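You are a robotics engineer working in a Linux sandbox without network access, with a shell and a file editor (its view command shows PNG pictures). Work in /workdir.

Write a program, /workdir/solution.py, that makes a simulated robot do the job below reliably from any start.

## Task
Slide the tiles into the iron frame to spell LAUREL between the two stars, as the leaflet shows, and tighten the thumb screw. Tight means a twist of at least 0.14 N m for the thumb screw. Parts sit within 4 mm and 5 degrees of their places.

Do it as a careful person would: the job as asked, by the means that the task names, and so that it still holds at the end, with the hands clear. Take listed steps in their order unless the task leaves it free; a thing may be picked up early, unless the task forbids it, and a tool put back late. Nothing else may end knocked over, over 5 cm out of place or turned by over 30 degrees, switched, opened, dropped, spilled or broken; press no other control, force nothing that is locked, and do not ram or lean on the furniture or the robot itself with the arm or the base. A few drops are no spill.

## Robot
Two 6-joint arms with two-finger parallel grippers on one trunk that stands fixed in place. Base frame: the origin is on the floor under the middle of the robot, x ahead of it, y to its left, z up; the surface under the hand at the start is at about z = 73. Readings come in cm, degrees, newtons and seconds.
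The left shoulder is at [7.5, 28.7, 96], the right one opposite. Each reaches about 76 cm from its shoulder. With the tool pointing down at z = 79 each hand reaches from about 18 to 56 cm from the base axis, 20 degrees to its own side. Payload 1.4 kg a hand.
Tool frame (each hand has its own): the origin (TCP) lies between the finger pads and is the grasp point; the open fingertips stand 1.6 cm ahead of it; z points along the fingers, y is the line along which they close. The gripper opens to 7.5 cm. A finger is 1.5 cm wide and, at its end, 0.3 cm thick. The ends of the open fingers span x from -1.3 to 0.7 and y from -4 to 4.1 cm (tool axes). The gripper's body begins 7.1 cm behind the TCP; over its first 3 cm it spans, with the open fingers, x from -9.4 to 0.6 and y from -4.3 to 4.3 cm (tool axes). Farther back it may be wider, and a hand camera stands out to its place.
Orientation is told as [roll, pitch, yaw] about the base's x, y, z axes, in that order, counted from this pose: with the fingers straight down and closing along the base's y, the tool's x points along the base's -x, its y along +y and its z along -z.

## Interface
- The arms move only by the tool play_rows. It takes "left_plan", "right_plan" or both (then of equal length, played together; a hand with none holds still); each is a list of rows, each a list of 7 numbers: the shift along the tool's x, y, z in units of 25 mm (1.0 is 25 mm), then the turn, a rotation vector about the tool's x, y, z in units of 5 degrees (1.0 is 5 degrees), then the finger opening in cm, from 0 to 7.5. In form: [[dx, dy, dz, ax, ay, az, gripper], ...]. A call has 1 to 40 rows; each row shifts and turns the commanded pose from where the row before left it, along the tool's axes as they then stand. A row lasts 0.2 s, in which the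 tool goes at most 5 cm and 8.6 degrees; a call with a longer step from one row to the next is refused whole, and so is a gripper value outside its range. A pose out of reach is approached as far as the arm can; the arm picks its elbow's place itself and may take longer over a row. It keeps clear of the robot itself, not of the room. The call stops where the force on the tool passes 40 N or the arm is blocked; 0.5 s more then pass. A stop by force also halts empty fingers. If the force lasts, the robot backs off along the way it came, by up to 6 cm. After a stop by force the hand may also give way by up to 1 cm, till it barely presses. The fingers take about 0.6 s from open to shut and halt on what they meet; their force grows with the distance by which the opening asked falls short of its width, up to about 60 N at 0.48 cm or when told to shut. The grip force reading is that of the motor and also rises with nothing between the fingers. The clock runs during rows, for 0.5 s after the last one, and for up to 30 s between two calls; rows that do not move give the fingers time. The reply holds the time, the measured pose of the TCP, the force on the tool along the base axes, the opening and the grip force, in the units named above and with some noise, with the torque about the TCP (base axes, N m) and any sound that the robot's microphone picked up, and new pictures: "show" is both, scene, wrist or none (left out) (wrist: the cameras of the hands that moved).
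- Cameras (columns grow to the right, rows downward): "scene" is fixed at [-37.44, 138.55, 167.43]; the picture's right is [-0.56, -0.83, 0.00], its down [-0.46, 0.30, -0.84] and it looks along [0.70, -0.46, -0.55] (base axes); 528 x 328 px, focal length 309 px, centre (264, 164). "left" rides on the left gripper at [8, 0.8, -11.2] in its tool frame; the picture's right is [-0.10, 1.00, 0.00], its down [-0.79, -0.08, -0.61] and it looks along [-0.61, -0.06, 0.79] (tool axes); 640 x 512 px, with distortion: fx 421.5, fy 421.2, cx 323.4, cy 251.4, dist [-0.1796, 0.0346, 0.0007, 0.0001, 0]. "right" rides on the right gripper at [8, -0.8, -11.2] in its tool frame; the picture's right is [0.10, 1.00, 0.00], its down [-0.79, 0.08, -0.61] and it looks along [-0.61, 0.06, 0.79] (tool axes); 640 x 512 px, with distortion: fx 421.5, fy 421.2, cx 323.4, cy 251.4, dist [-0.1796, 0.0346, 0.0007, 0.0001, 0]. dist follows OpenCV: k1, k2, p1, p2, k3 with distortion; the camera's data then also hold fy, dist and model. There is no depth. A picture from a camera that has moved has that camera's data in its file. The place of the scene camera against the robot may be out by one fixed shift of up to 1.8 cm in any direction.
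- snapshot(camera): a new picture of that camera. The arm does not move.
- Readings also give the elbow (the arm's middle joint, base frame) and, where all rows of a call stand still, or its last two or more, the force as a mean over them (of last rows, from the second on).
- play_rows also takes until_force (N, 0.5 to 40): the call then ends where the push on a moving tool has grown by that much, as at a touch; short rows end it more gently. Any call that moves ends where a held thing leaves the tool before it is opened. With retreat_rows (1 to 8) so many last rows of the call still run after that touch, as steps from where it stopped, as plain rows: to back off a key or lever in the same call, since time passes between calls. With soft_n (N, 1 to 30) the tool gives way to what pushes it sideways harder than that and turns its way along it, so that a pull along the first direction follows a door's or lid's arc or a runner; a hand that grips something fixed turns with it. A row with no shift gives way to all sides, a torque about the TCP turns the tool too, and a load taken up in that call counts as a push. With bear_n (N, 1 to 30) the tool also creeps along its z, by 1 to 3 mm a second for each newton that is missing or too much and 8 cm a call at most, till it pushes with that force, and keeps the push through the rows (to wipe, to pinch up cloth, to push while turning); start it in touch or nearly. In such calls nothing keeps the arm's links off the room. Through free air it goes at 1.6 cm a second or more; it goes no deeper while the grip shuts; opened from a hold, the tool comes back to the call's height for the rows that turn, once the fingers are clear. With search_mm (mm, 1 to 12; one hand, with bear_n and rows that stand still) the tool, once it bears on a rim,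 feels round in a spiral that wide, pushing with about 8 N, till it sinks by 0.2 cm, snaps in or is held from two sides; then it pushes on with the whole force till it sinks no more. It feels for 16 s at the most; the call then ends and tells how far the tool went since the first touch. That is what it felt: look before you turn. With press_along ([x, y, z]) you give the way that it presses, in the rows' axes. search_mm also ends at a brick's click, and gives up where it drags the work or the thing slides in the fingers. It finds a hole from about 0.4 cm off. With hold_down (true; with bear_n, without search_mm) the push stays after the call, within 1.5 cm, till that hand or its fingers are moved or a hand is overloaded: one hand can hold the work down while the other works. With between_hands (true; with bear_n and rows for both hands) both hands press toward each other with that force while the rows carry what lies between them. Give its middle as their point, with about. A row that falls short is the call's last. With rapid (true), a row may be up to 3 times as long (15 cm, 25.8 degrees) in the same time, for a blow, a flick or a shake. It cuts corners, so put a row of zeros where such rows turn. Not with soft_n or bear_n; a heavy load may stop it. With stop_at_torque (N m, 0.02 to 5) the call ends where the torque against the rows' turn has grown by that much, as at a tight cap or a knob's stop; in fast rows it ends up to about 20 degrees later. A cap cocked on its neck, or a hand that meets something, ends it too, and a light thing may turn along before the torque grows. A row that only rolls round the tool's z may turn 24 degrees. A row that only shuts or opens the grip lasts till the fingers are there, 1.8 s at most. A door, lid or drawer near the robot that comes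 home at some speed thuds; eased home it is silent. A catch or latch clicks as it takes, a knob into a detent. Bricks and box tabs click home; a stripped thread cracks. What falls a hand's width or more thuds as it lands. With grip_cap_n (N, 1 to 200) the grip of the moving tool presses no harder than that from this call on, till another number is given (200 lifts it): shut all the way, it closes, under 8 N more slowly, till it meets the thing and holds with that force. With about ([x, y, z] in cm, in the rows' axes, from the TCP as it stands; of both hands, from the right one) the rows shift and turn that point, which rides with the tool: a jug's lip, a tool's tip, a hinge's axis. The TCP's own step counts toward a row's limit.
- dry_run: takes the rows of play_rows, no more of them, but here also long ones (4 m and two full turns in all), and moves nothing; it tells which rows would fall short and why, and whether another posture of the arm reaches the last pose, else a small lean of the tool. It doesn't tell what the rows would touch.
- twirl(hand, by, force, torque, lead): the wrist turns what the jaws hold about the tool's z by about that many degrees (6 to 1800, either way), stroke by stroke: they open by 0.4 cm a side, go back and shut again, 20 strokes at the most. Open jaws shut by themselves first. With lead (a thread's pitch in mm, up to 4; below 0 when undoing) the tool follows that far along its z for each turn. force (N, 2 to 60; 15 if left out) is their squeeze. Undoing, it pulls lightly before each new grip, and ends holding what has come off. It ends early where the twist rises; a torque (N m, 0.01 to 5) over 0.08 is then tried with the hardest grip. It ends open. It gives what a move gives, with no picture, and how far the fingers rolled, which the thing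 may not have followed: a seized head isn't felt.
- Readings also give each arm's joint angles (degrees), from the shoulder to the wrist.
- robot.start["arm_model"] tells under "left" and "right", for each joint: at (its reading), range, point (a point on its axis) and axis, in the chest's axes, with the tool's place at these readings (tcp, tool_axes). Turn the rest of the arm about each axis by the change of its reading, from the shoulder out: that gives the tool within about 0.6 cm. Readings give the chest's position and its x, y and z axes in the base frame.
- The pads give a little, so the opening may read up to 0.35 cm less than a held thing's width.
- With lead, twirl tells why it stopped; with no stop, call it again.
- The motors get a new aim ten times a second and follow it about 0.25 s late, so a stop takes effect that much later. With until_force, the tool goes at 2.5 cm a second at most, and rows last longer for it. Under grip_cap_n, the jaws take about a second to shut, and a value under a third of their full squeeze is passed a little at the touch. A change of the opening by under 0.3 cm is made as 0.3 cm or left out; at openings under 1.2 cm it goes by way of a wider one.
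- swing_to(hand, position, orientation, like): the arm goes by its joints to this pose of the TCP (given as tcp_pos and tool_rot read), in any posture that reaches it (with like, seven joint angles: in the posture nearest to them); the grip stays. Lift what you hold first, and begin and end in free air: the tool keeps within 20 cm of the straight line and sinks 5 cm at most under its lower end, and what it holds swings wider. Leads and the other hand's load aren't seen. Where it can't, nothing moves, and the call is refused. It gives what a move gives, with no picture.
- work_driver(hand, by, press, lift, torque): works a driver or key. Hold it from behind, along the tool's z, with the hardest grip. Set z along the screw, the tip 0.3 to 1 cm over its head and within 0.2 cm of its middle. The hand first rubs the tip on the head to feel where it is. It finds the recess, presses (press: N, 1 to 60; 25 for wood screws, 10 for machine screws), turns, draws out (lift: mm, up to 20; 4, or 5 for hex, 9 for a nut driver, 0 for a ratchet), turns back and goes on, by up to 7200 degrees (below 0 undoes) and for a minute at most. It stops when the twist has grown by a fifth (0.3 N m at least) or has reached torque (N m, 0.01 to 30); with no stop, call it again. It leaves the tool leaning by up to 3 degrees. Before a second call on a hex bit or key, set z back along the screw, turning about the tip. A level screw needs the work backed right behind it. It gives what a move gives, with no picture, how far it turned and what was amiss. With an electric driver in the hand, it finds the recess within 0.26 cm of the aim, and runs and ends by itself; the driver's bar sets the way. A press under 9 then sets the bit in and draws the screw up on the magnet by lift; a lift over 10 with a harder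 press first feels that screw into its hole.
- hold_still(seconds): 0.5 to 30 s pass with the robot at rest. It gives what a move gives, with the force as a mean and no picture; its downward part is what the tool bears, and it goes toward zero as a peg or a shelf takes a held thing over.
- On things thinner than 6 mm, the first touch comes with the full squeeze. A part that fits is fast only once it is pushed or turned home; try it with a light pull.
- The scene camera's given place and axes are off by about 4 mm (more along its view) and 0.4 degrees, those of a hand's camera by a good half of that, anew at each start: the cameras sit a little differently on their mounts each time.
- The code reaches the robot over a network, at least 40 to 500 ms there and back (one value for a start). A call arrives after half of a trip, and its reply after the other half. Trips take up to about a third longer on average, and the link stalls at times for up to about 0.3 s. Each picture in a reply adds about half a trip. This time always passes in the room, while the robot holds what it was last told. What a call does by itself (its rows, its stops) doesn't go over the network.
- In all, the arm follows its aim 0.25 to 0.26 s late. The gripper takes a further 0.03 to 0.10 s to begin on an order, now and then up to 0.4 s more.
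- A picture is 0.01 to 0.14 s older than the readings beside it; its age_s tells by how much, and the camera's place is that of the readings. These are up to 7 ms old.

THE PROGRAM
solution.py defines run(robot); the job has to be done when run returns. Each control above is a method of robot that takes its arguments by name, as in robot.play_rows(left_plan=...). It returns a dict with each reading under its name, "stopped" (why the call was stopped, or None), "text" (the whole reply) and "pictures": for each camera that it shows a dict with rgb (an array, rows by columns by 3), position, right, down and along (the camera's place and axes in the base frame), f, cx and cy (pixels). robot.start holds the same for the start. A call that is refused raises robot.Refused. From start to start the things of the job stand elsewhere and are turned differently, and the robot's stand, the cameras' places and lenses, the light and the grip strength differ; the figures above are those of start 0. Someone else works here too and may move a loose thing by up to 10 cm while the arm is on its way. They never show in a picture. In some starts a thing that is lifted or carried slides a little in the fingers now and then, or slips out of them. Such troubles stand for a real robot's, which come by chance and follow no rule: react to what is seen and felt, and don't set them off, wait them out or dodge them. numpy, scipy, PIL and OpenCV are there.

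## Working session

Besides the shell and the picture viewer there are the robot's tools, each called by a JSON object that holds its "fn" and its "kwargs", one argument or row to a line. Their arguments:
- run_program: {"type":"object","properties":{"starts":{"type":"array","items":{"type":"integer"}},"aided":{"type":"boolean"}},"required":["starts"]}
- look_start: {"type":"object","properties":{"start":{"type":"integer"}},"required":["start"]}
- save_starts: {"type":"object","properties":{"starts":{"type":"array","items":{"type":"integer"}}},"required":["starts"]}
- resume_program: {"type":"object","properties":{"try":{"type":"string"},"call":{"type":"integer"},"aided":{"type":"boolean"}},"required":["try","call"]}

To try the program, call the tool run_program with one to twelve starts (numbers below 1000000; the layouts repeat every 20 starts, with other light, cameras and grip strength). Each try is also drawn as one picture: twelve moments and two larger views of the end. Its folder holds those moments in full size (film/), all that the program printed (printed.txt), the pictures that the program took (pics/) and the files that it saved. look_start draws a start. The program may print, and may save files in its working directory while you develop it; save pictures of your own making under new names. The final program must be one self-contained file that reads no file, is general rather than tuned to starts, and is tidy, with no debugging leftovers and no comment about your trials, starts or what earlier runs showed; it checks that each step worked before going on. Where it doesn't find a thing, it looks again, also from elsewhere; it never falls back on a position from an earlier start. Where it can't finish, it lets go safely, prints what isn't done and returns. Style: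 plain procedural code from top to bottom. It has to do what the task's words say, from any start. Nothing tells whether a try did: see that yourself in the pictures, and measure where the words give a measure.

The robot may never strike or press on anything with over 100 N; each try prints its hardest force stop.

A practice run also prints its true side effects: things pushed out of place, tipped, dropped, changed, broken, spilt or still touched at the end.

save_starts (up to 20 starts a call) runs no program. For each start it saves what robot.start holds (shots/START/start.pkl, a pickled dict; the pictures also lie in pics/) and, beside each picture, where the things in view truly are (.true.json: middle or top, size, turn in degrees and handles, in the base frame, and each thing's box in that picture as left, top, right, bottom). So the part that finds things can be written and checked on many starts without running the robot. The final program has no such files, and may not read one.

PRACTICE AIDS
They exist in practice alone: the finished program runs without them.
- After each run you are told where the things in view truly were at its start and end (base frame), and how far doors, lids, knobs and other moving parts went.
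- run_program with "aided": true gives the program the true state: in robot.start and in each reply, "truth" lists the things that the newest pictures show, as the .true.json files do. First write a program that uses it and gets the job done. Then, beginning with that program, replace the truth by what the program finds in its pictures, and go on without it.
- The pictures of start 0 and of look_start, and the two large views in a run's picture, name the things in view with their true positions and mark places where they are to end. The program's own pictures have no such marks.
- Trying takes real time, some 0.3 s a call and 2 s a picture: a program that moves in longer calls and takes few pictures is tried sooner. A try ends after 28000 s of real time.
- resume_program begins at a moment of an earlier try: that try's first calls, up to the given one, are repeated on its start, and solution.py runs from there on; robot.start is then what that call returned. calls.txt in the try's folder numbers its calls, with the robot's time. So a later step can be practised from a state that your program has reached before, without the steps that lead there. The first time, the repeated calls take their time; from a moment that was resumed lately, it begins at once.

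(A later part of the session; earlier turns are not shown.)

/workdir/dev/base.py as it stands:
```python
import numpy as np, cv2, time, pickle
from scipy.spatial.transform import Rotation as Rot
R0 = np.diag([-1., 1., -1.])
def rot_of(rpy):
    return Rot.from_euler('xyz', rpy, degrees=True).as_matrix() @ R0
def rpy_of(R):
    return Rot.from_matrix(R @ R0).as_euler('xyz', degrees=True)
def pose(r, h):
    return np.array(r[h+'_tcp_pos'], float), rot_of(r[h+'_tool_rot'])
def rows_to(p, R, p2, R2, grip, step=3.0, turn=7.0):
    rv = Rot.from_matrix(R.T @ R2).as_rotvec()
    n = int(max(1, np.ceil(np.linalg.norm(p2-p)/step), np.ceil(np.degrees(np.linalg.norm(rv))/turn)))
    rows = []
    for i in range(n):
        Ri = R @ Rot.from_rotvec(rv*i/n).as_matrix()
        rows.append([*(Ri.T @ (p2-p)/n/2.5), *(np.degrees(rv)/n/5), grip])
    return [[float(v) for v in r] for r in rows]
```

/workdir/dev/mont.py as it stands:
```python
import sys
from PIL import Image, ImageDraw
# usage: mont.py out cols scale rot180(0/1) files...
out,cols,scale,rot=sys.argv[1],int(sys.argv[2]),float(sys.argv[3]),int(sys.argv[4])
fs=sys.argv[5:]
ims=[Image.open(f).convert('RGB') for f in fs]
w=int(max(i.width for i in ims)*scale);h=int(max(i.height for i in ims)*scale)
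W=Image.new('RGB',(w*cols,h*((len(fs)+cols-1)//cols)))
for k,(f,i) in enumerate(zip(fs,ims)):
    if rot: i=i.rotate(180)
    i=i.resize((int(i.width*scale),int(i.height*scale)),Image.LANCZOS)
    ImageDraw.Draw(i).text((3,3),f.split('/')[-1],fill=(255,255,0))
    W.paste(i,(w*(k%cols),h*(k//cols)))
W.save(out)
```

View /tmp/a.png

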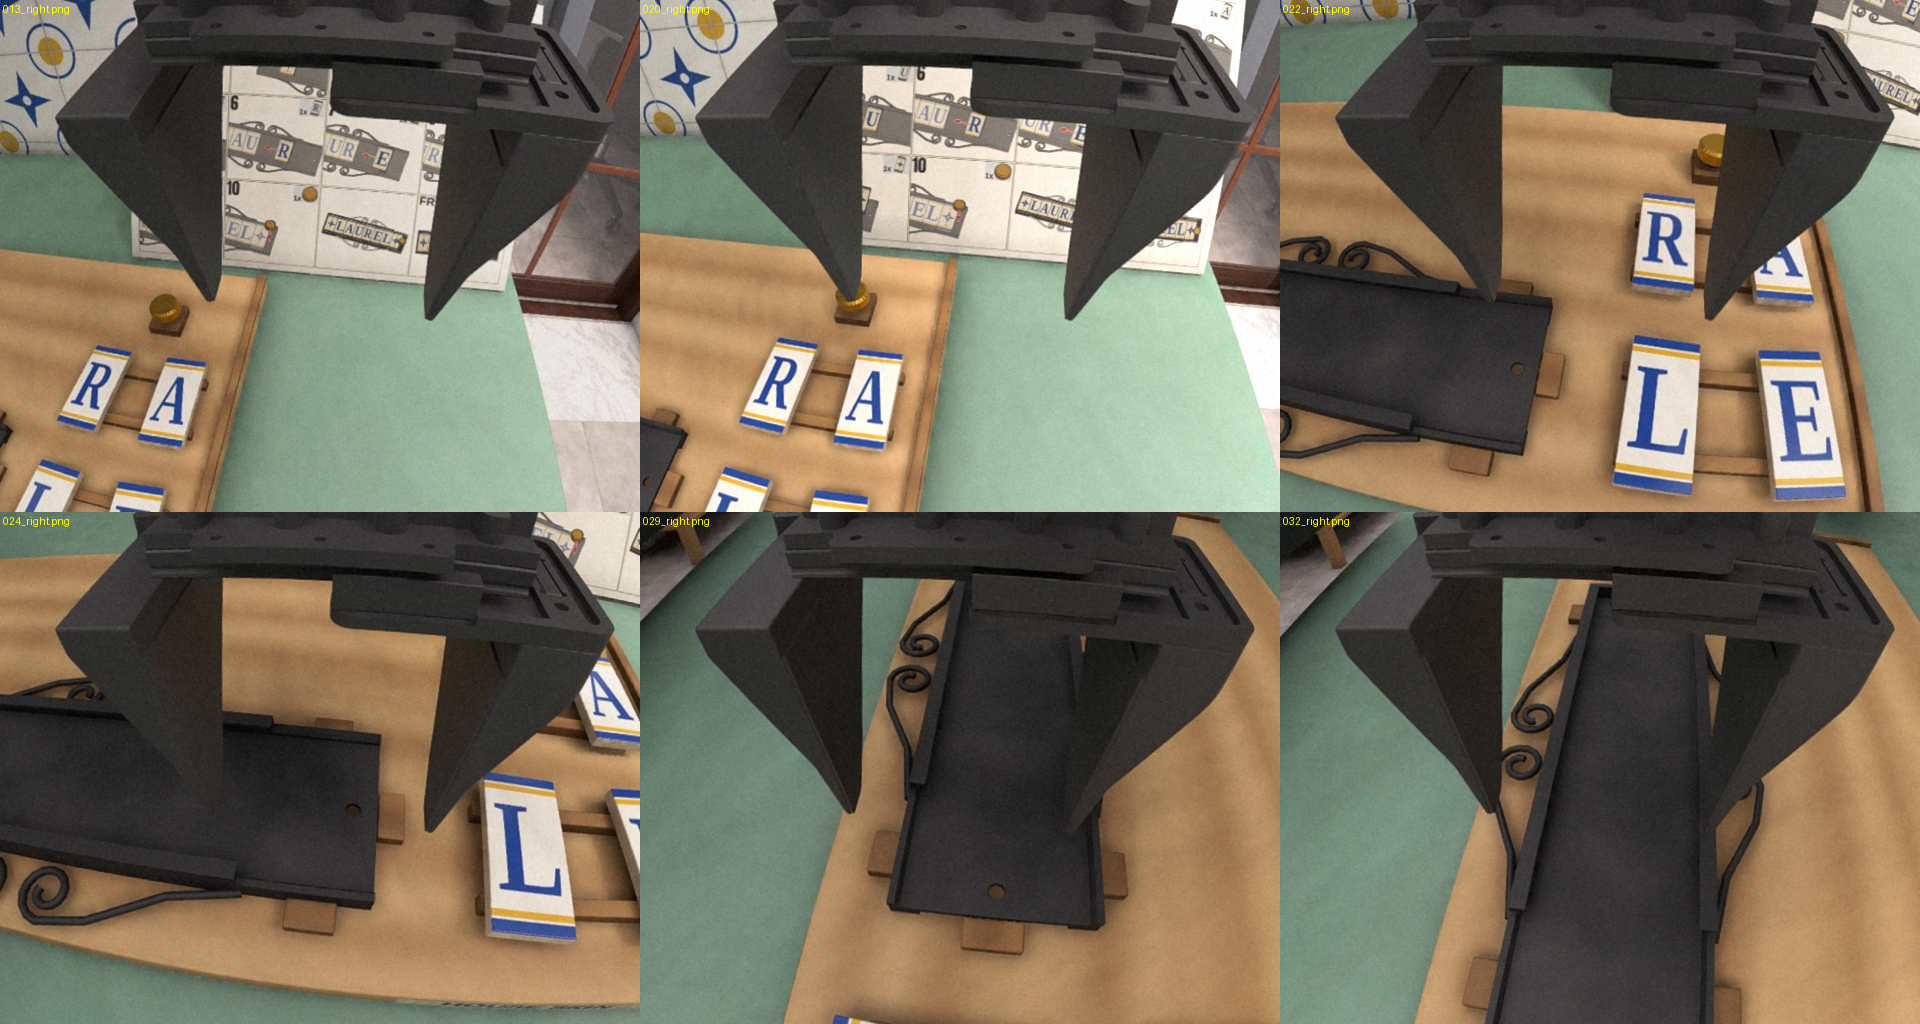

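```bash
cd /workdir; cat > dev/kin.py <<'EOF'
import numpy as np
from scipy.spatial.transform import Rotation as Rot
JI=[0,1,3,4,5,6]
def rodr(ax, a):
    K=np.array([[0,-ax[2],ax[1]],[ax[2],0,-ax[0]],[-ax[1],ax[0],0]])
    return np.eye(3)+np.sin(a)*K+(1-np.cos(a))*K@K
def fk(m, q, chest=np.array([0,0,96.])):
    R=np.eye(3); t=np.zeros(3); axes=[]; pts=[]
    for k,j in enumerate(JI):
        ax=np.array(m['axis'][j]); ax=ax/np.linalg.norm(ax); pt=np.array(m['point'][j])
        axes.append(R@ax); pts.append(R@pt+t+chest)
        Q=rodr(ax,np.radians(q[k]-m['at'][j]))
        t=R@(pt-Q@pt)+t; R=R@Q
    p=R@np.array(m['tcp'])+t+chest
    J=np.array([np.r_[np.cross(a,p-c),a] for a,c in zip(axes,pts)]).T
    return p, R@np.array(m['tool_axes']).T, J, pts
def ik(m,p,R,q0=None,margin=0):
    lo=np.array([m['range'][j][0] for j in JI])+margin; hi=np.array([m['range'][j][1] for j in JI])-margin
    q=np.array(q0 if q0 is not None else [0,45,65,60,90,0],float)
    for it in range(100):
        pp,RR,J,_=fk(m,q)
        e=np.r_[p-pp,20*Rot.from_matrix(R@RR.T).as_rotvec()]
        if np.linalg.norm(e)<0.01: break
        J=J*np.array([1,1,1,20,20,20])[:,None]
        dq=np.degrees(np.linalg.solve(J.T@J+1.0*np.eye(6),J.T@e))
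        dq*=min(1,15/np.abs(dq).max())
        q=np.clip(q+dq,lo,hi)
    return q,np.linalg.norm(e)
EOF
cat > /tmp/t.py <<'EOF'
import sys; sys.path.insert(0,'/workdir/dev')
from base import *; from kin import *
s=pickle.load(open('/workdir/shots/0/start.pkl','rb')); M=s['arm_model']
log=pickle.load(open('/workdir/runs/002_start0/log.pkl','rb'))
np.set_printoptions(precision=2,suppress=True,linewidth=150)
for r in log[1::3]:
    q=np.array(r['right_joint angles'])[JI]; p,R,_,_=fk(M['right'],q)
    print(p-np.array(r['right_tcp_pos']), rpy_of(R)-np.array(r['right_tool_rot']))
def t(h,name,p,yaw,pitches=(0,10,15,20,25,30,35)):
    for pit in pitches:
        q,e=ik(M[h],np.array(p,float),rot_of([0,-pit,yaw]))
        print(h,name,p,yaw,pit,q.round(0),round(e,2))
for c in (1,11):
    t('right','gap',[46.9,c-12.5,76.5],0,(0,10,20))
    t('right','gap hi',[46.9,c-12.5,80],0,(0,10,20))
    t('right','R',[56.1,c-21.5,76.5],0,(10,15,20,25))
    t('right','R hi',[56.1,c-21.5,81],0,(10,15,20,25))
    t('right','screw',[64.4,c-25,77.5],np.degrees(np.arctan2(c+5,58.4)),(20,25,30,35))
    t('right','screw hi',[64.4,c-25,80],np.degrees(np.arctan2(c+5,58.4)),(25,30,35))
    t('left','gap',[46.9,c-12.5,76.5],0,(20,30,40))
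    t('right','hole',[46.9,c-14,77],0,(0,))
    t('right','hole',[46.9,c-14,77],35,(0,))
    t('right','hole',[46.9,c-14,77],90,(0,))
    t('right','hole',[46.9,c-14,77],-40,(0,))
EOF
python3 /tmp/t.py
```

```text
[ 0.02 -0.04  0.03] [-0.02 -0.05 -0.01]
[-0.   -0.04 -0.01] [-0.01 -0.07  0.01]
[-0.02 -0.03  0.01] [ 0.06  0.01 -0.1 ]
[-0.    0.02  0.02] [ 0.   -0.04 -0.01]
[ 0.04 -0.02  0.05] [-0.06  0.01 -0.1 ]
right gap [46.9, -11.5, 76.5] 0 0 [22. 61. 62. 57. 90. 22.] 0.0
right gap [46.9, -11.5, 76.5] 0 10 [24. 51. 80. 40. 94. 23.] 0.0
right gap [46.9, -11.5, 76.5] 0 20 [25. 44. 94. 23. 98. 24.] 0.0
right gap hi [46.9, -11.5, 80] 0 0 [22. 58. 59. 63. 90. 22.] 0.0
right gap hi [46.9, -11.5, 80] 0 10 [24. 48. 77. 45. 94. 23.] 0.0
right gap hi [46.9, -11.5, 80] 0 20 [25. 40. 92. 29. 98. 24.] 0.01
right R [56.1, -20.5, 76.5] 0 10 [10. 68. 48. 55. 92. 10.] 0.0
right R [56.1, -20.5, 76.5] 0 15 [11. 61. 61. 43. 93. 10.] 0.0
right R [56.1, -20.5, 76.5] 0 20 [11. 56. 71. 33. 94. 10.] 0.0
right R [56.1, -20.5, 76.5] 0 25 [11. 52. 80. 23. 95. 10.] 0.0
right R hi [56.1, -20.5, 81] 0 10 [10. 65. 42. 63. 92. 10.] 0.0
right R hi [56.1, -20.5, 81] 0 15 [11. 58. 57. 51. 93. 10.] 0.0
right R hi [56.1, -20.5, 81] 0 20 [11. 52. 68. 40. 94. 10.] 0.0
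right R hi [56.1, -20.5, 81] 0 25 [11. 47. 78. 30. 95. 10.] 0.0
right screw [64.4, -24, 77.5] 5.86597114172653 20 [ 6. 87.  7. 65. 90. -0.] 1.02
right screw [64.4, -24, 77.5] 5.86597114172653 25 [ 6. 74. 34. 47. 90. -0.] 0.0
right screw [64.4, -24, 77.5] 5.86597114172653 30 [ 6. 66. 52. 32. 90. -0.] 0.0
right screw [64.4, -24, 77.5] 5.86597114172653 35 [ 6. 61. 64. 20. 90. -0.] 0.01
right screw hi [64.4, -24, 80] 5.86597114172653 25 [ 6. 73. 30. 51. 90. -0.] 0.0
right screw hi [64.4, -24, 80] 5.86597114172653 30 [ 6. 64. 50. 36. 90. -0.] 0.0
right screw hi [64.4, -24, 80] 5.86597114172653 35 [ 6. 58. 63. 24. 90. -0.] 0.0
left gap [46.9, -11.5, 76.5] 0 20 [ 47.  81.  21.  62. 104.  45.] 1.49
left gap [46.9, -11.5, 76.5] 0 30 [ 49.  75.  35.  49. 112.  45.] 0.01
left gap [46.9, -11.5, 76.5] 0 40 [ 51.  66.  57.  29. 120.  43.] 0.0
right hole [46.9, -13, 77] 0 0 [21. 59. 64. 56. 90. 21.] 0.0
right hole [46.9, -13, 77] 35 0 [ 24.  60.  63.  57.  90. -11.] 0.0
right hole [46.9, -13, 77] 90 0 [ 28.  54.  75.  51.  90. -62.] 0.0
right hole [46.9, -13, 77] -40 0 [18. 54. 73. 52. 90. 58.] 0.0
right gap [46.9, -1.5, 76.5] 0 0 [32. 85. 14. 81. 90. 32.] 0.06
right gap [46.9, -1.5, 76.5] 0 10 [34. 64. 56. 52. 96. 34.] 0.0
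right gap [46.9, -1.5, 76.5] 0 20 [ 36.  55.  74.  35. 102.  34.] 0.0
right gap hi [46.9, -1.5, 80] 0 0 [32. 81. 14. 84. 90. 32.] 0.34
right gap hi [46.9, -1.5, 80] 0 10 [34. 61. 52. 58. 96. 34.] 0.0
right gap hi [46.9, -1.5, 80] 0 20 [ 36.  51.  71.  41. 102.  34.] 0.0
right R [56.1, -10.5, 76.5] 0 10 [21. 85. 14. 72. 94. 20.] 0.33
right R [56.1, -10.5, 76.5] 0 15 [21. 71. 41. 54. 95. 21.] 0.0
right R [56.1, -10.5, 76.5] 0 20 [22. 64. 56. 41. 97. 21.] 0.01
right R [56.1, -10.5, 76.5] 0 25 [23. 59. 67. 31. 99. 21.] 0.01
right R hi [56.1, -10.5, 81] 0 10 [21. 83.  6. 80. 94. 20.] 0.9
right R hi [56.1, -10.5, 81] 0 15 [21. 69. 34. 62. 95. 21.] 0.01
right R hi [56.1, -10.5, 81] 0 20 [22. 61. 52. 49. 97. 21.] 0.0
right R hi [56.1, -10.5, 81] 0 25 [23. 55. 64. 38. 99. 21.] 0.0
right screw [64.4, -14, 77.5] 15.321510074864795 20 [15. 88.  7. 63. 90. -0.] 2.33
right screw [64.4, -14, 77.5] 15.321510074864795 25 [15. 89.  5. 60. 90. -0.] 0.8
right screw [64.4, -14, 77.5] 15.321510074864795 30 [15. 73. 37. 39. 90. -0.] 0.0
right screw [64.4, -14, 77.5] 15.321510074864795 35 [15. 66. 54. 25. 90. -0.] 0.0
right screw hi [64.4, -14, 80] 15.321510074864795 25 [15. 85.  7. 62. 90. -0.] 1.03
right screw hi [64.4, -14, 80] 15.321510074864795 30 [15. 72. 34. 44. 90. -0.] 0.0
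right screw hi [64.4, -14, 80] 15.321510074864795 35 [15. 64. 52. 29. 90. -0.] 0.01
left gap [46.9, -1.5, 76.5] 0 20 [ 39.  59.  65.  40. 102.  37.] 0.01
left gap [46.9, -1.5, 76.5] 0 30 [ 41.  53.  80.  24. 109.  37.] 0.0
left gap [46.9, -1.5, 76.5] 0 40 [ 43.  49.  91.   8. 116.  36.] 0.0
right hole [46.9, -3, 77] 0 0 [31. 75. 32. 73. 90. 31.] 0.01
right hole [46.9, -3, 77] 35 0 [34. 84. 14. 82. 90. -1.] 0.02
right hole [46.9, -3, 77] 90 0 [ 38.  69.  44.  66.  90. -52.] 0.0
right hole [46.9, -3, 77] -40 0 [29. 65. 53. 62. 90. 69.] 0.01
```

```bash
cd /workdir; cat dev/base.py > solution.py; cat >> solution.py <<'EOF'
def run(robot):
    r = robot.start
    log = []
    def go(h, p2, rpy, grip=7.5, show='wrist'):
        nonlocal r
        p, R = pose(r, h)
        rows = rows_to(p, R, np.array(p2, float), rot_of(rpy), grip) + [[0,0,0,0,0,0,grip]]*2
        r = robot.play_rows(**{h+'_plan': rows}, show=show)
        print('want', p2, rpy, 'got', r[h+'_tcp_pos'], r[h+'_tool_rot'], r['stopped'], r[h+'_joint angles'], r['t'])
        log.append(r)
    def step(h, row, n=1, show='none'):
        nonlocal r
        r = robot.play_rows(**{h+'_plan': [row]*n}, show=show)
        print('step', row, 'got', r[h+'_tcp_pos'], r[h+'_tool_rot'], r[h+'_wrist_force'], r[h+'_joint angles'], r['t'])
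        log.append(r)
    go('left', [28, 35, 100], [0,0,0], show='none')
    go('right', [50, -35, 100], [0,-45,0])
    go('right', [62, -33, 100], [0,-45,0])
    go('right', [64, -28, 93], [0,-45,0])
    go('right', [64, -42, 93], [0,-45,0])
    go('right', [60, -22, 86], [0,-30,0])
    go('right', [64, -20, 81], [0,-30,10])
    go('right', [60, -19, 78.5], [0,-35,10])
    go('right', [56, -16, 82], [0,-20,0])
    go('right', [47, -16, 82], [0,-10,0])
    go('right', [47, -9, 82], [0,-10,0])
    go('right', [49, -7, 79], [0,-10,0])
    go('right', [44, -7, 79], [0,-30,0])
    go('right', [47, -7, 80], [0,-15,50])
    go('right', [47, -7, 80], [0,-25,90])
    go('right', [47, -7, 80], [0,-10,-50])
    go('right', [47, -7, 80], [0,-10,0])
    for i in range(3): step('right', [0,0,0,0,0,0,7.5])
    for i in range(12): step('right', [0,0.02,0,0,0,0,7.5])
    for i in range(12): step('right', [0,-0.02,0,0,0,0,7.5])
    for i in range(10): step('right', [0.04,0,0,0,0,0,7.5])
    for i in range(10): step('right', [-0.04,0,0,0,0,0,7.5])
    for i in range(10): step('right', [0,0,-0.04,0,0,0,7.5])
    for i in range(10): step('right', [0,0,0.04,0,0,0,7.5])
    for i in range(6): step('right', [0,0,0,0,0,0.1,7.5])
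    for i in range(6): step('right', [0,0,0,0,0,-0.1,7.5])
    go('right', [47, -7, 84], [0,-10,0], grip=5)
    go('right', [47, -7, 84], [0,-10,0], grip=3.5)
    go('right', [47, -7, 84], [0,-10,0], grip=0)
    go('right', [40, -25, 95], [0,0,0])
    go('left', [46, 15, 90], [0,-10,0])
    go('left', [48, 19, 80], [0,-10,0])
    go('left', [46, 17, 80], [0,-10,90])
    go('left', [48, 31, 82], [0,-10,0])
    go('left', [57, 31, 82], [0,-20,0])
    pickle.dump(log, open('log.pkl','wb'))
EOF
```

```text
(no output)
```

{"fn": "run_program", "kwargs": {
  "starts": [0],
  "aided": true
}}

```text
start 0: the program ran to its end; ended at 121 s after 105 calls; force stops 0; side effects: none; picture: runs/003_start0/film.png
truly, at the start (base frame, cm): star tile middle [56.1, 27.5, 75.6], turned -88.0 degrees; letter l tile middle [45.4, -15.5, 75.6], turned -93.0 degrees; letter a tile middle [56.1, -22.5, 75.6], turned -89.0 degrees; letter u tile middle [45.4, 34.5, 75.6], turned 88.0 degrees; letter r tile middle [56.1, -15.5, 75.6], turned -92.0 degrees; letter e tile middle [45.4, -22.5, 75.6], turned -87.0 degrees; letter l tile middle [56.1, 34.5, 75.6], turned 91.0 degrees; star tile middle [45.4, 27.5, 75.6], turned -91.0 degrees; iron frame middle [46.9, 6.0, 75.3], turned -90.0 degrees; tile work board middle [55.4, 6.0, 74.2], turned -90.0 degrees
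truly, at the end (base frame, cm): star tile middle [56.1, 27.5, 75.6], turned -88.0 degrees; letter l tile middle [45.4, -15.5, 75.6], turned -93.0 degrees; letter a tile middle [55.6, -22.5, 75.6], turned -88.0 degrees; letter u tile middle [45.4, 34.5, 75.6], turned 88.0 degrees; letter r tile middle [54.3, -15.2, 75.6], turned -85.0 degrees; letter e tile middle [45.4, -22.5, 75.6], turned -87.0 degrees; letter l tile middle [56.1, 34.5, 75.6], turned 91.0 degrees; star tile middle [45.4, 27.5, 75.6], turned -91.0 degrees; thumb screw middle [64.4, -19.0, 76.1], turned -90.0 degrees; tile work board middle [55.4, 6.0, 74.2], turned -90.0 degrees; iron frame middle [46.9, 6.0, 75.3], turned -90.0 degrees; orange shorts middle [70.5, 46.9, 45.3], its own corners (two of the hem, then the upper outer ends) [[65.8, 47.9, 42.1], [66.3, 36.1, 42.1], [77.2, 34.7, 42.4], [79.8, 49.6, 42.3]], the middle of its top edge [72.6, 39.2, 42.1], 19% lying open
0] [-0.2, -10.2, -1.6] [1.2, 1.4, 0.1] [28.4, 53.1, 0.0, 67.7, 50.4, 95.2, 29.6] 92.7
step [0, 0, 0, 0, 0, 0.1, 7.5] got [47.16, -7.07, 79.98] [-0.2, -10.2, -1.6] [-0.4, 0.3, 0.7] [28.4, 53.1, 0.0, 67.7, 50.4, 95.3, 29.5] 93.4
step [0, 0, 0, 0, 0, 0.1, 7.5] got [47.19, -7.01, 79.96] [-0.1, -10.2, -2.2] [1.0, 0.9, 0.5] [28.3, 53.1, 0.0, 67.7, 50.4, 95.3, 30.2] 94.2
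step [0, 0, 0, 0, 0, 0.1, 7.5] got [47.17, -7.05, 79.92] [0.0, -10.1, -3.0] [2.2, 1.5, -0.3] [28.3, 53.1, 0.0, 67.9, 50.3, 95.2, 30.8] 95.0
step [0, 0, 0, 0, 0, -0.1, 7.5] got [47.15, -7.02, 79.91] [0.0, -10.1, -2.9] [1.0, 0.5, -0.5] [28.3, 53.1, 0.0, 67.9, 50.3, 95.2, 30.8] 95.8
step [0, 0, 0, 0, 0, -0.1, 7.5] got [47.12, -7.04, 79.9] [-0.1, -10.1, -2.5] [-0.4, -1.2, 0.6] [28.3, 53.1, 0.0, 67.9, 50.3, 95.3, 30.5] 96.6
step [0, 0, 0, 0, 0, -0.1, 7.5] got [47.03, -7.1, 79.81] [-0.3, -9.9, -1.8] [-3.3, -1.5, -0.5] [28.4, 53.2, 0.0, 68.0, 50.3, 95.2, 29.8] 97.8
step [0, 0, 0, 0, 0, -0.1, 7.5] got [47.07, -7.12, 79.79] [-0.3, -10.1, -1.5] [1.8, 1.2, 0.6] [28.3, 53.1, 0.0, 68.2, 50.1, 95.2, 29.5] 98.5
step [0, 0, 0, 0, 0, -0.1, 7.5] got [46.94, -7.16, 79.78] [-0.4, -9.8, -1.0] [0.8, 1.3, -0.9] [28.4, 53.1, 0.0, 68.2, 50.4, 95.2, 29.0] 99.3
step [0, 0, 0, 0, 0, -0.1, 7.5] got [46.94, -7.17, 79.79] [-0.5, -9.8, -0.5] [-0.6, 0.6, -0.1] [28.4, 53.1, 0.0, 68.1, 50.4, 95.2, 28.6] 100.1
want [47, -7, 84] [0, -10, 0] got [46.9, -7.26, 82.97] [-0.9, -8.9, 0.0] None [28.3, 51.9, 0.0, 63.0, 57.6, 95.0, 28.0] 101.5
want [47, -7, 84] [0, -10, 0] got [47.23, -6.96, 84.31] [0.1, -10.4, 0.4] None [28.4, 50.3, 0.0, 62.8, 57.7, 94.8, 27.6] 102.7
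want [47, -7, 84] [0, -10, 0] got [47.1, -6.92, 84.13] [0.2, -10.3, 0.3] None [28.5, 50.1, 0.0, 63.6, 57.1, 94.7, 27.8] 103.9
want [40, -25, 95] [0, 0, 0] got [39.81, -24.83, 94.93] [0.1, -0.1, -0.4] None [7.6, 25.3, 0.0, 80.5, 74.1, 89.9, 8.0] 106.6
want [46, 15, 90] [0, -10, 0] got [46.03, 14.98, 90.25] [-0.5, -10.1, -0.4] None [19.7, 36.4, 0.0, 73.1, 60.7, 92.9, 19.1] 109.6
want [48, 19, 80] [0, -10, 0] got [48.17, 18.75, 80.32] [0.0, -10.9, 0.5] None [14.6, 44.0, 0.0, 83.7, 41.8, 92.9, 14.8] 111.4
want [46, 17, 80] [0, -10, 90] got [45.76, 17.28, 79.07] [1.2, -10.3, 89.6] None [15.8, 42.8, 0.0, 88.9, 52.3, 99.6, 105.8] 115.0
want [48, 31, 82] [0, -10, 0] got [47.66, 30.81, 82.0] [0.4, -9.7, 0.0] None [-0.9, 39.5, 0.0, 87.6, 43.3, 90.2, -0.9] 118.7
want [57, 31, 82] [0, -20, 0] got [57.31, 31.12, 82.97] [-0.2, -21.0, 0.1] None [-1.4, 50.2, 0.0, 67.1, 41.6, 89.3, -1.2] 120.5
```

```bash
cd /workdir/runs/003_start0; ls pics/*.png | xargs -n1 basename | tr '\n' ' '; cut -c1-130 printed.txt | sed -n 1,84p | sed 's/step //; s/, /,/g'; cd pics; fs=($(ls *_right.png)); python3 /workdir/dev/mont.py /tmp/a.png 3 1 1 ${fs[@]:2:6}
```

```text
000_left.png 000_right.png 000_scene.png 002_right.png 004_right.png 005_right.png 006_right.png 008_right.png 009_right.png 010_right.png 012_right.png 013_right.png 014_right.png 016_right.png 017_right.png 018_right.png 020_right.png 021_right.png 023_right.png 114_right.png 116_right.png 117_right.png 118_right.png 119_left.png 121_left.png 122_left.png 123_left.png 125_left.png want [28,35,100] [0,0,0] got [27.77,35.05,100.07] [0.4,0.4,0.1] None [-10.7,-0.8,0.0,100.8,80.3,90.4,-10.6] 2.8
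want [50,-35,100] [0,-45,0] got [49.83,-35.24,100.39] [0.1,-45.1,0.2] None [-8.5,6.9,0.0,100.7,27.6,83.7,-6.2] 5.6
want [62,-33,100] [0,-45,0] got [62.24,-32.92,100.14] [-0.1,-45.6,0.1] None [-3.5,35.0,0.0,63.2,36.3,87.6,-2.5] 7.6
want [64,-28,93] [0,-45,0] got [64.04,-27.88,93.32] [0.4,-45.0,-0.4] None [2.4,40.5,0.0,69.4,25.2,91.6,2.0] 9.2
want [64,-42,93] [0,-45,0] got [63.51,-42.16,92.86] [-0.6,-44.7,-0.1] None [-13.7,43.4,0.0,65.2,27.5,81.0,-9.8] 11.3
want [60,-22,86] [0,-30,0] got [59.98,-21.76,85.77] [0.5,-30.0,0.5] None [9.2,48.2,0.0,66.5,35.5,93.8,7.6] 13.9
want [64,-20,81] [0,-30,10] got [64.3,-20.3,81.19] [-0.2,-30.4,9.1] None [9.5,64.0,0.0,47.6,37.9,90.4,0.4] 15.5
want [60,-19,78.5] [0,-35,10] got [59.86,-19.04,77.69] [0.2,-34.2,10.3] None [11.6,52.4,0.0,79.9,13.4,90.5,1.0] 16.9
want [56,-16,82] [0,-20,0] got [56.15,-15.91,83.14] [0.6,-21.0,0.1] None [16.1,52.6,0.0,62.3,44.8,95.1,15.0] 18.6
want [47,-16,82] [0,-10,0] got [46.71,-16.28,80.79] [-1.3,-8.6,0.1] None [18.3,44.6,0.0,81.6,46.1,93.9,18.1] 20.4
want [47,-9,82] [0,-10,0] got [46.99,-8.95,82.89] [0.8,-10.5,-0.1] None [26.2,47.5,0.0,71.1,51.5,93.9,25.9] 22.0
want [49,-7,79] [0,-10,0] got [49.04,-6.88,79.19] [0.5,-10.2,0.0] None [27.3,58.0,0.0,60.3,52.3,94.2,27.0] 23.4
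want [44,-7,79] [0,-30,0] got [43.79,-7.14,78.13] [-1.0,-28.9,0.5] None [34.5,37.0,0.0,104.7,14.3,106.6,30.8] 25.1
want [47,-7,80] [0,-15,50] got [47.14,-6.71,80.82] [-0.9,-16.0,49.9] None [29.7,46.9,0.0,77.6,40.1,85.4,-19.5] 27.8
want [47,-7,80] [0,-25,90] got [46.98,-7.06,79.64] [0.6,-24.7,89.8] None [25.9,46.8,0.0,80.7,41.6,67.7,-61.8] 30.0
want [47,-7,80] [0,-10,-50] got [46.98,-6.93,80.36] [0.7,-9.5,-49.8] None [27.4,51.6,0.0,69.4,56.1,99.1,76.9] 35.2
want [47,-7,80] [0,-10,0] got [47.17,-7.37,80.11] [-0.5,-10.1,-0.8] None [28.1,52.9,0.0,67.9,50.6,95.3,28.5] 37.8
[0,0,0,0,0,0,7.5] got [47.17,-7.37,80.11] [-0.5,-10.1,-0.8] [-1.1,0.2,-0.5] [28.1,52.9,0.0,67.9,50.6,95.3,2
[0,0,0,0,0,0,7.5] got [47.17,-7.36,80.11] [-0.5,-10.1,-0.8] [-0.6,-0.3,0.7] [28.1,52.9,0.0,67.9,50.6,95.3,2
[0,0,0,0,0,0,7.5] got [47.16,-7.36,80.1] [-0.5,-10.1,-0.8] [-1.4,-0.7,0.4] [28.1,52.9,0.0,67.9,50.6,95.3,28
[0,0.02,0,0,0,0,7.5] got [47.12,-7.31,80.01] [-0.6,-10.0,-0.7] [-0.4,-2.2,0.7] [28.2,53.0,0.0,67.9,50.6,95.3
[0,0.02,0,0,0,0,7.5] got [47.12,-7.3,80.02] [-0.5,-10.0,-0.7] [-3.2,-0.7,-0.6] [28.2,53.0,0.0,67.9,50.6,95.3
[0,0.02,0,0,0,0,7.5] got [47.23,-7.22,79.97] [-0.5,-10.1,-0.7] [-2.3,-1.9,0.6] [28.2,53.3,0.0,67.4,50.6,95.3
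[0,0.02,0,0,0,0,7.5] got [47.18,-7.1,79.96] [-0.5,-10.1,-0.5] [-1.6,-1.6,0.3] [28.4,53.3,0.0,67.4,50.6,95.3,
[0,0.02,0,0,0,0,7.5] got [47.18,-7.1,79.96] [-0.5,-10.1,-0.5] [-1.1,-1.1,-0.3] [28.4,53.3,0.0,67.4,50.6,95.3
[0,0.02,0,0,0,0,7.5] got [47.19,-7.06,80.03] [-0.5,-10.2,-0.5] [-1.8,-1.2,-0.1] [28.4,53.3,0.0,67.2,50.8,95.
[0,0.02,0,0,0,0,7.5] got [47.22,-7.02,79.98] [-0.5,-10.2,-0.5] [-2.8,-1.9,1.1] [28.5,53.4,0.0,67.1,50.8,95.3
[0,0.02,0,0,0,0,7.5] got [47.22,-7.02,79.98] [-0.5,-10.2,-0.5] [-2.2,-1.5,-0.5] [28.5,53.4,0.0,67.1,50.8,95.
[0,0.02,0,0,0,0,7.5] got [47.16,-6.9,80.01] [-0.5,-10.2,-0.4] [-1.7,-2.1,0.8] [28.6,53.4,0.0,67.0,50.8,95.3,
[0,0.02,0,0,0,0,7.5] got [47.16,-6.9,80.0] [-0.4,-10.2,-0.4] [-2.8,-1.6,0.6] [28.6,53.5,0.0,67.0,50.8,95.3,
[0,0.02,0,0,0,0,7.5] got [47.22,-6.83,79.95] [-0.4,-10.2,-0.3] [-1.7,-0.9,0.0] [28.7,53.6,0.0,66.8,50.8,95.3
[0,0.02,0,0,0,0,7.5] got [47.23,-6.83,79.95] [-0.4,-10.2,-0.3] [-1.7,-1.3,0.2] [28.7,53.6,0.0,66.8,50.8,95.3
[0,-0.02,0,0,0,0,7.5] got [47.23,-6.82,79.95] [-0.4,-10.2,-0.3] [-2.7,-1.2,0.5] [28.7,53.6,0.0,66.8,50.8,95.
[0,-0.02,0,0,0,0,7.5] got [47.22,-6.82,79.96] [-0.4,-10.2,-0.3] [-2.1,-2.0,0.9] [28.7,53.6,0.0,66.8,50.8,95.
[0,-0.02,0,0,0,0,7.5] got [47.23,-6.82,79.96] [-0.4,-10.2,-0.3] [-0.6,-1.1,1.2] [28.7,53.6,0.0,66.8,50.8,95.
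[0,-0.02,0,0,0,0,7.5] got [47.23,-6.82,79.96] [-0.4,-10.2,-0.3] [0.4,-0.1,0.3] [28.7,53.6,0.0,66.8,50.8,95.3
[0,-0.02,0,0,0,0,7.5] got [47.24,-6.85,79.96] [-0.4,-10.2,-0.4] [0.6,-1.1,0.8] [28.6,53.6,0.0,66.8,50.8,95.3
[0,-0.02,0,0,0,0,7.5] got [47.24,-6.85,79.95] [-0.4,-10.2,-0.4] [-0.5,0.0,1.0] [28.6,53.6,0.0,66.8,50.8,95.3
[0,-0.02,0,0,0,0,7.5] got [47.25,-6.88,79.96] [-0.4,-10.2,-0.4] [-0.8,-0.6,-1.0] [28.6,53.6,0.0,66.8,50.8,95
[0,-0.02,0,0,0,0,7.5] got [47.25,-6.88,79.95] [-0.4,-10.2,-0.4] [0.4,-0.3,0.1] [28.6,53.6,0.0,66.8,50.8,95.3
[0,-0.02,0,0,0,0,7.5] got [47.24,-6.89,79.94] [-0.4,-10.2,-0.4] [0.1,-0.4,0.7] [28.6,53.6,0.0,66.8,50.8,95.3
[0,-0.02,0,0,0,0,7.5] got [47.17,-6.97,79.85] [-0.5,-10.0,-0.4] [1.0,0.9,0.7] [28.5,53.6,0.0,67.1,50.7,95.3,
[0,-0.02,0,0,0,0,7.5] got [47.16,-6.98,79.85] [-0.5,-10.0,-0.4] [0.7,0.9,-0.3] [28.5,53.6,0.0,67.1,50.7,95.3
[0,-0.02,0,0,0,0,7.5] got [47.18,-7.02,79.84] [-0.5,-10.0,-0.5] [1.5,1.2,1.1] [28.5,53.6,0.0,67.1,50.7,95.3,
[0.04,0,0,0,0,0,7.5] got [46.98,-7.15,79.61] [-0.7,-9.7,-0.4] [1.3,0.2,0.4] [28.5,53.6,0.0,67.7,50.6,95.3,2
[0.04,0,0,0,0,0,7.5] got [46.95,-7.17,79.56] [-0.7,-9.6,-0.4] [1.2,1.6,0.1] [28.5,53.6,0.0,67.8,50.5,95.3,2
[0.04,0,0,0,0,0,7.5] got [46.78,-7.18,79.39] [-0.8,-9.5,-0.3] [1.5,1.1,0.0] [28.5,53.6,0.0,68.2,50.3,95.3,2
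[0.04,0,0,0,0,0,7.5] got [46.5,-7.3,79.1] [-1.1,-9.1,-0.3] [2.0,1.0,-1.0] [28.6,53.6,0.0,69.0,50.0,95.3,28.
[0.04,0,0,0,0,0,7.5] got [46.4,-7.33,79.0] [-1.1,-9.0,-0.3] [1.9,1.6,0.1] [28.6,53.5,0.0,69.5,49.7,95.3,28.
[0.04,0,0,0,0,0,7.5] got [46.31,-7.36,78.98] [-1.1,-9.0,-0.3] [2.0,2.0,-1.1] [28.6,53.2,0.0,69.9,49.4,95.3,
[0.04,0,0,0,0,0,7.5] got [46.29,-7.34,78.98] [-1.1,-9.0,-0.2] [1.6,1.5,-0.1] [28.7,53.2,0.0,69.9,49.4,95.3,
[0.04,0,0,0,0,0,7.5] got [46.15,-7.39,78.96] [-1.1,-9.0,-0.2] [3.1,1.2,-0.3] [28.7,52.9,0.0,70.6,49.1,95.3,
[0.04,0,0,0,0,0,7.5] got [46.15,-7.4,78.94] [-1.1,-9.0,-0.2] [2.8,0.4,-0.3] [28.7,52.9,0.0,70.6,49.1,95.3,2
[0.04,0,0,0,0,0,7.5] got [46.01,-7.47,78.96] [-1.1,-9.0,-0.2] [1.5,1.1,0.0] [28.7,52.5,0.0,71.3,48.8,95.3,2
[-0.04,0,0,0,0,0,7.5] got [46.01,-7.48,78.94] [-1.1,-9.0,-0.2] [1.1,0.4,0.1] [28.7,52.6,0.0,71.3,48.8,95.3,
[-0.04,0,0,0,0,0,7.5] got [46.04,-7.46,78.98] [-1.1,-9.0,-0.2] [-0.6,-1.0,-0.2] [28.7,52.6,0.0,71.2,48.8,95.
[-0.04,0,0,0,0,0,7.5] got [46.21,-7.39,79.15] [-0.9,-9.3,-0.2] [-1.3,-0.8,-0.9] [28.6,52.6,0.0,70.8,49.0,95.
[-0.04,0,0,0,0,0,7.5] got [46.49,-7.27,79.41] [-0.7,-9.7,-0.3] [-1.1,-0.5,-0.3] [28.6,52.6,0.0,70.1,49.2,95.
[-0.04,0,0,0,0,0,7.5] got [46.52,-7.29,79.42] [-0.7,-9.7,-0.3] [-1.9,-0.5,0.9] [28.6,52.6,0.0,70.0,49.2,95.3
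[-0.04,0,0,0,0,0,7.5] got [46.74,-7.24,79.67] [-0.5,-10.0,-0.4] [-2.1,-0.8,0.2] [28.5,52.6,0.0,69.5,49.5,95.
[-0.04,0,0,0,0,0,7.5] got [46.73,-7.23,79.66] [-0.5,-10.0,-0.4] [-1.5,-1.4,-0.3] [28.5,52.6,0.0,69.4,49.5,95
[-0.04,0,0,0,0,0,7.5] got [46.97,-7.18,79.93] [-0.4,-10.2,-0.5] [-3.6,-2.5,0.8] [28.4,52.6,0.0,68.7,49.9,95.
[-0.04,0,0,0,0,0,7.5] got [47.08,-7.08,79.9] [-0.4,-10.2,-0.5] [-2.8,-1.0,0.2] [28.5,53.0,0.0,68.1,50.1,95.3
[-0.04,0,0,0,0,0,7.5] got [47.17,-7.06,79.98] [-0.4,-10.3,-0.5] [-1.9,-0.9,0.2] [28.4,53.1,0.0,67.8,50.3,95.
[0,0,-0.04,0,0,0,7.5] got [47.15,-7.07,80.01] [-0.4,-10.2,-0.4] [-1.6,-1.5,0.0] [28.4,53.1,0.0,67.7,50.5,95.
[0,0,-0.04,0,0,0,7.5] got [47.14,-7.07,80.03] [-0.4,-10.2,-0.4] [-1.9,-0.5,-0.3] [28.4,53.1,0.0,67.7,50.5,95
[0,0,-0.04,0,0,0,7.5] got [47.1,-7.1,80.03] [-0.4,-10.1,-0.4] [-1.3,-0.3,0.6] [28.4,53.1,0.0,67.7,50.6,95.3,
[0,0,-0.04,0,0,0,7.5] got [46.99,-7.12,80.07] [-0.6,-9.9,-0.4] [-1.5,-0.9,-0.4] [28.5,53.1,0.0,67.6,50.9,95.
[0,0,-0.04,0,0,0,7.5] got [47.0,-7.16,80.09] [-0.6,-9.9,-0.4] [0.3,-0.7,0.4] [28.4,53.0,0.0,67.6,51.0,95.3,
[0,0,-0.04,0,0,0,7.5] got [46.95,-7.13,80.08] [-0.6,-9.8,-0.4] [-1.0,0.2,-0.3] [28.5,53.1,0.0,67.6,51.0,95.3
[0,0,-0.04,0,0,0,7.5] got [46.93,-7.19,80.15] [-0.7,-9.7,-0.4] [0.1,0.1,-0.8] [28.4,53.0,0.0,67.5,51.2,95.3,
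[0,0,-0.04,0,0,0,7.5] got [46.88,-7.21,80.16] [-0.8,-9.6,-0.4] [-1.2,-0.9,-0.8] [28.4,53.0,0.0,67.5,51.4,95.
[0,0,-0.04,0,0,0,7.5] got [46.87,-7.24,80.14] [-0.8,-9.6,-0.4] [-0.1,1.0,-0.4] [28.4,53.0,0.0,67.5,51.4,95.3
[0,0,-0.04,0,0,0,7.5] got [46.82,-7.27,80.17] [-0.8,-9.5,-0.4] [2.5,0.5,-0.7] [28.4,53.0,0.0,67.5,51.6,95.3,
[0,0,0.04,0,0,0,7.5] got [46.81,-7.24,80.14] [-0.8,-9.4,-0.3] [0.3,0.2,-0.6] [28.5,53.0,0.0,67.5,51.6,95.3,
[0,0,0.04,0,0,0,7.5] got [46.81,-7.24,80.12] [-0.8,-9.4,-0.3] [-1.5,-1.0,-0.3] [28.5,53.0,0.0,67.5,51.6,95.3
[0,0,0.04,0,0,0,7.5] got [46.83,-7.26,80.13] [-0.8,-9.4,-0.4] [-1.3,0.0,-0.1] [28.4,53.0,0.0,67.5,51.6,95.3,
[0,0,0.04,0,0,0,7.5] got [46.86,-7.22,80.13] [-0.8,-9.5,-0.4] [0.0,-0.4,0.4] [28.5,53.0,0.0,67.5,51.5,95.3,
[0,0,0.04,0,0,0,7.5] got [46.86,-7.2,80.12] [-0.8,-9.5,-0.4] [-0.2,-0.1,-0.5] [28.5,53.0,0.0,67.5,51.4,95.3,
[0,0,0.04,0,0,0,7.5] got [46.89,-7.21,80.12] [-0.7,-9.6,-0.4] [-0.6,-0.4,0.5] [28.4,53.1,0.0,67.5,51.4,95.3,
[0,0,0.04,0,0,0,7.5] got [46.94,-7.21,80.11] [-0.7,-9.7,-0.4] [-1.2,-0.5,0.2] [28.4,53.1,0.0,67.5,51.3,95.3,
[0,0,0.04,0,0,0,7.5] got [46.98,-7.17,80.11] [-0.6,-9.8,-0.4] [-0.9,-1.8,-0.1] [28.4,53.1,0.0,67.5,51.1,95.3
[0,0,0.04,0,0,0,7.5] got [47.07,-7.12,80.1] [-0.5,-10.0,-0.4] [-0.2,-0.1,-0.3] [28.4,53.1,0.0,67.5,50.9,95.3
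[0,0,0.04,0,0,0,7.5] got [47.08,-7.14,80.1] [-0.5,-10.0,-0.4] [-1.1,-0.4,0.7] [28.4,53.1,0.0,67.5,50.9,95.2,
```

View /tmp/a.png

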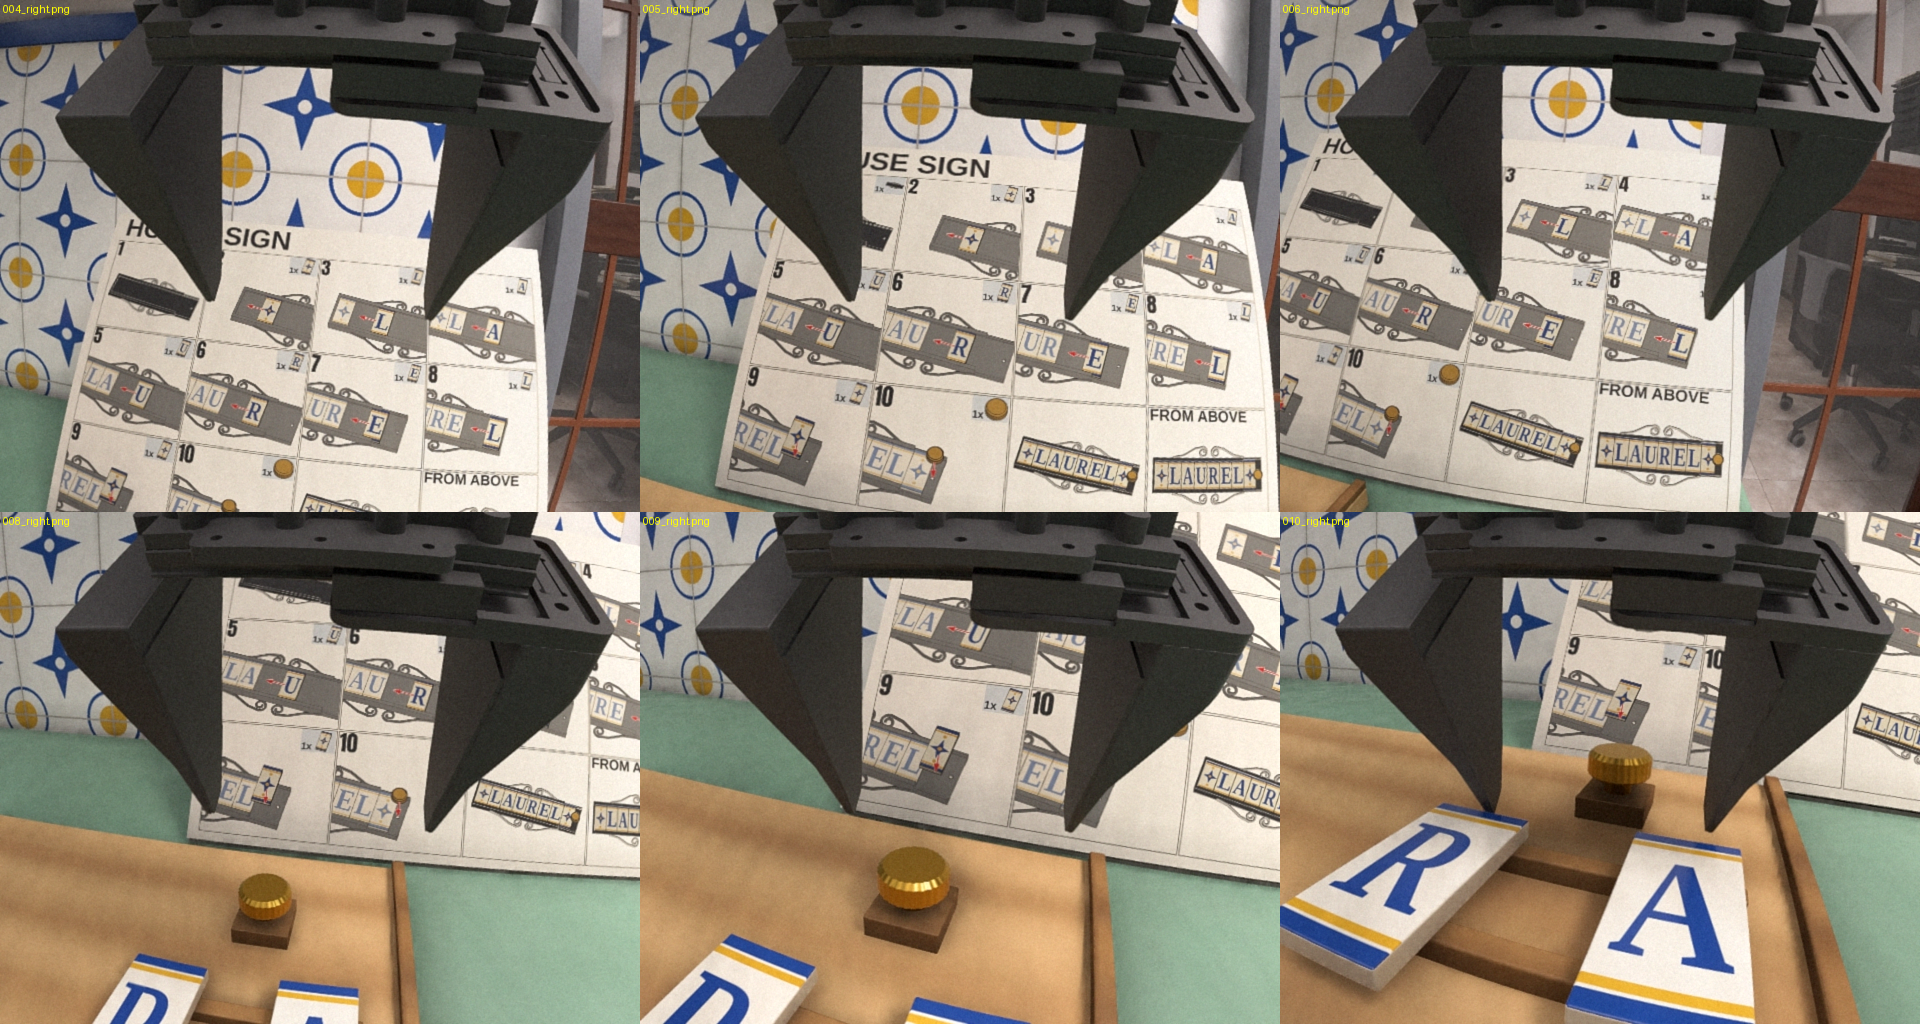

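```bash
cd /workdir/runs/003_start0/pics; python3 - <<'EOF'
from PIL import Image
import numpy as np
for f in ['016_right','017_right','018_right','020_right','021_right','122_left']:
    a=np.array(Image.open(f+'.png').convert('RGB'))/255.
    Image.fromarray((a**0.55*255).astype(np.uint8)).save('/tmp/g_'+f+'.png')
EOF
python3 /workdir/dev/mont.py /tmp/a.png 3 1 1 /tmp/g_016_right.png /tmp/g_017_right.png /tmp/g_018_right.png /tmp/g_020_right.png /tmp/g_021_right.png /tmp/g_122_left.png
```

```text
(no output)
```

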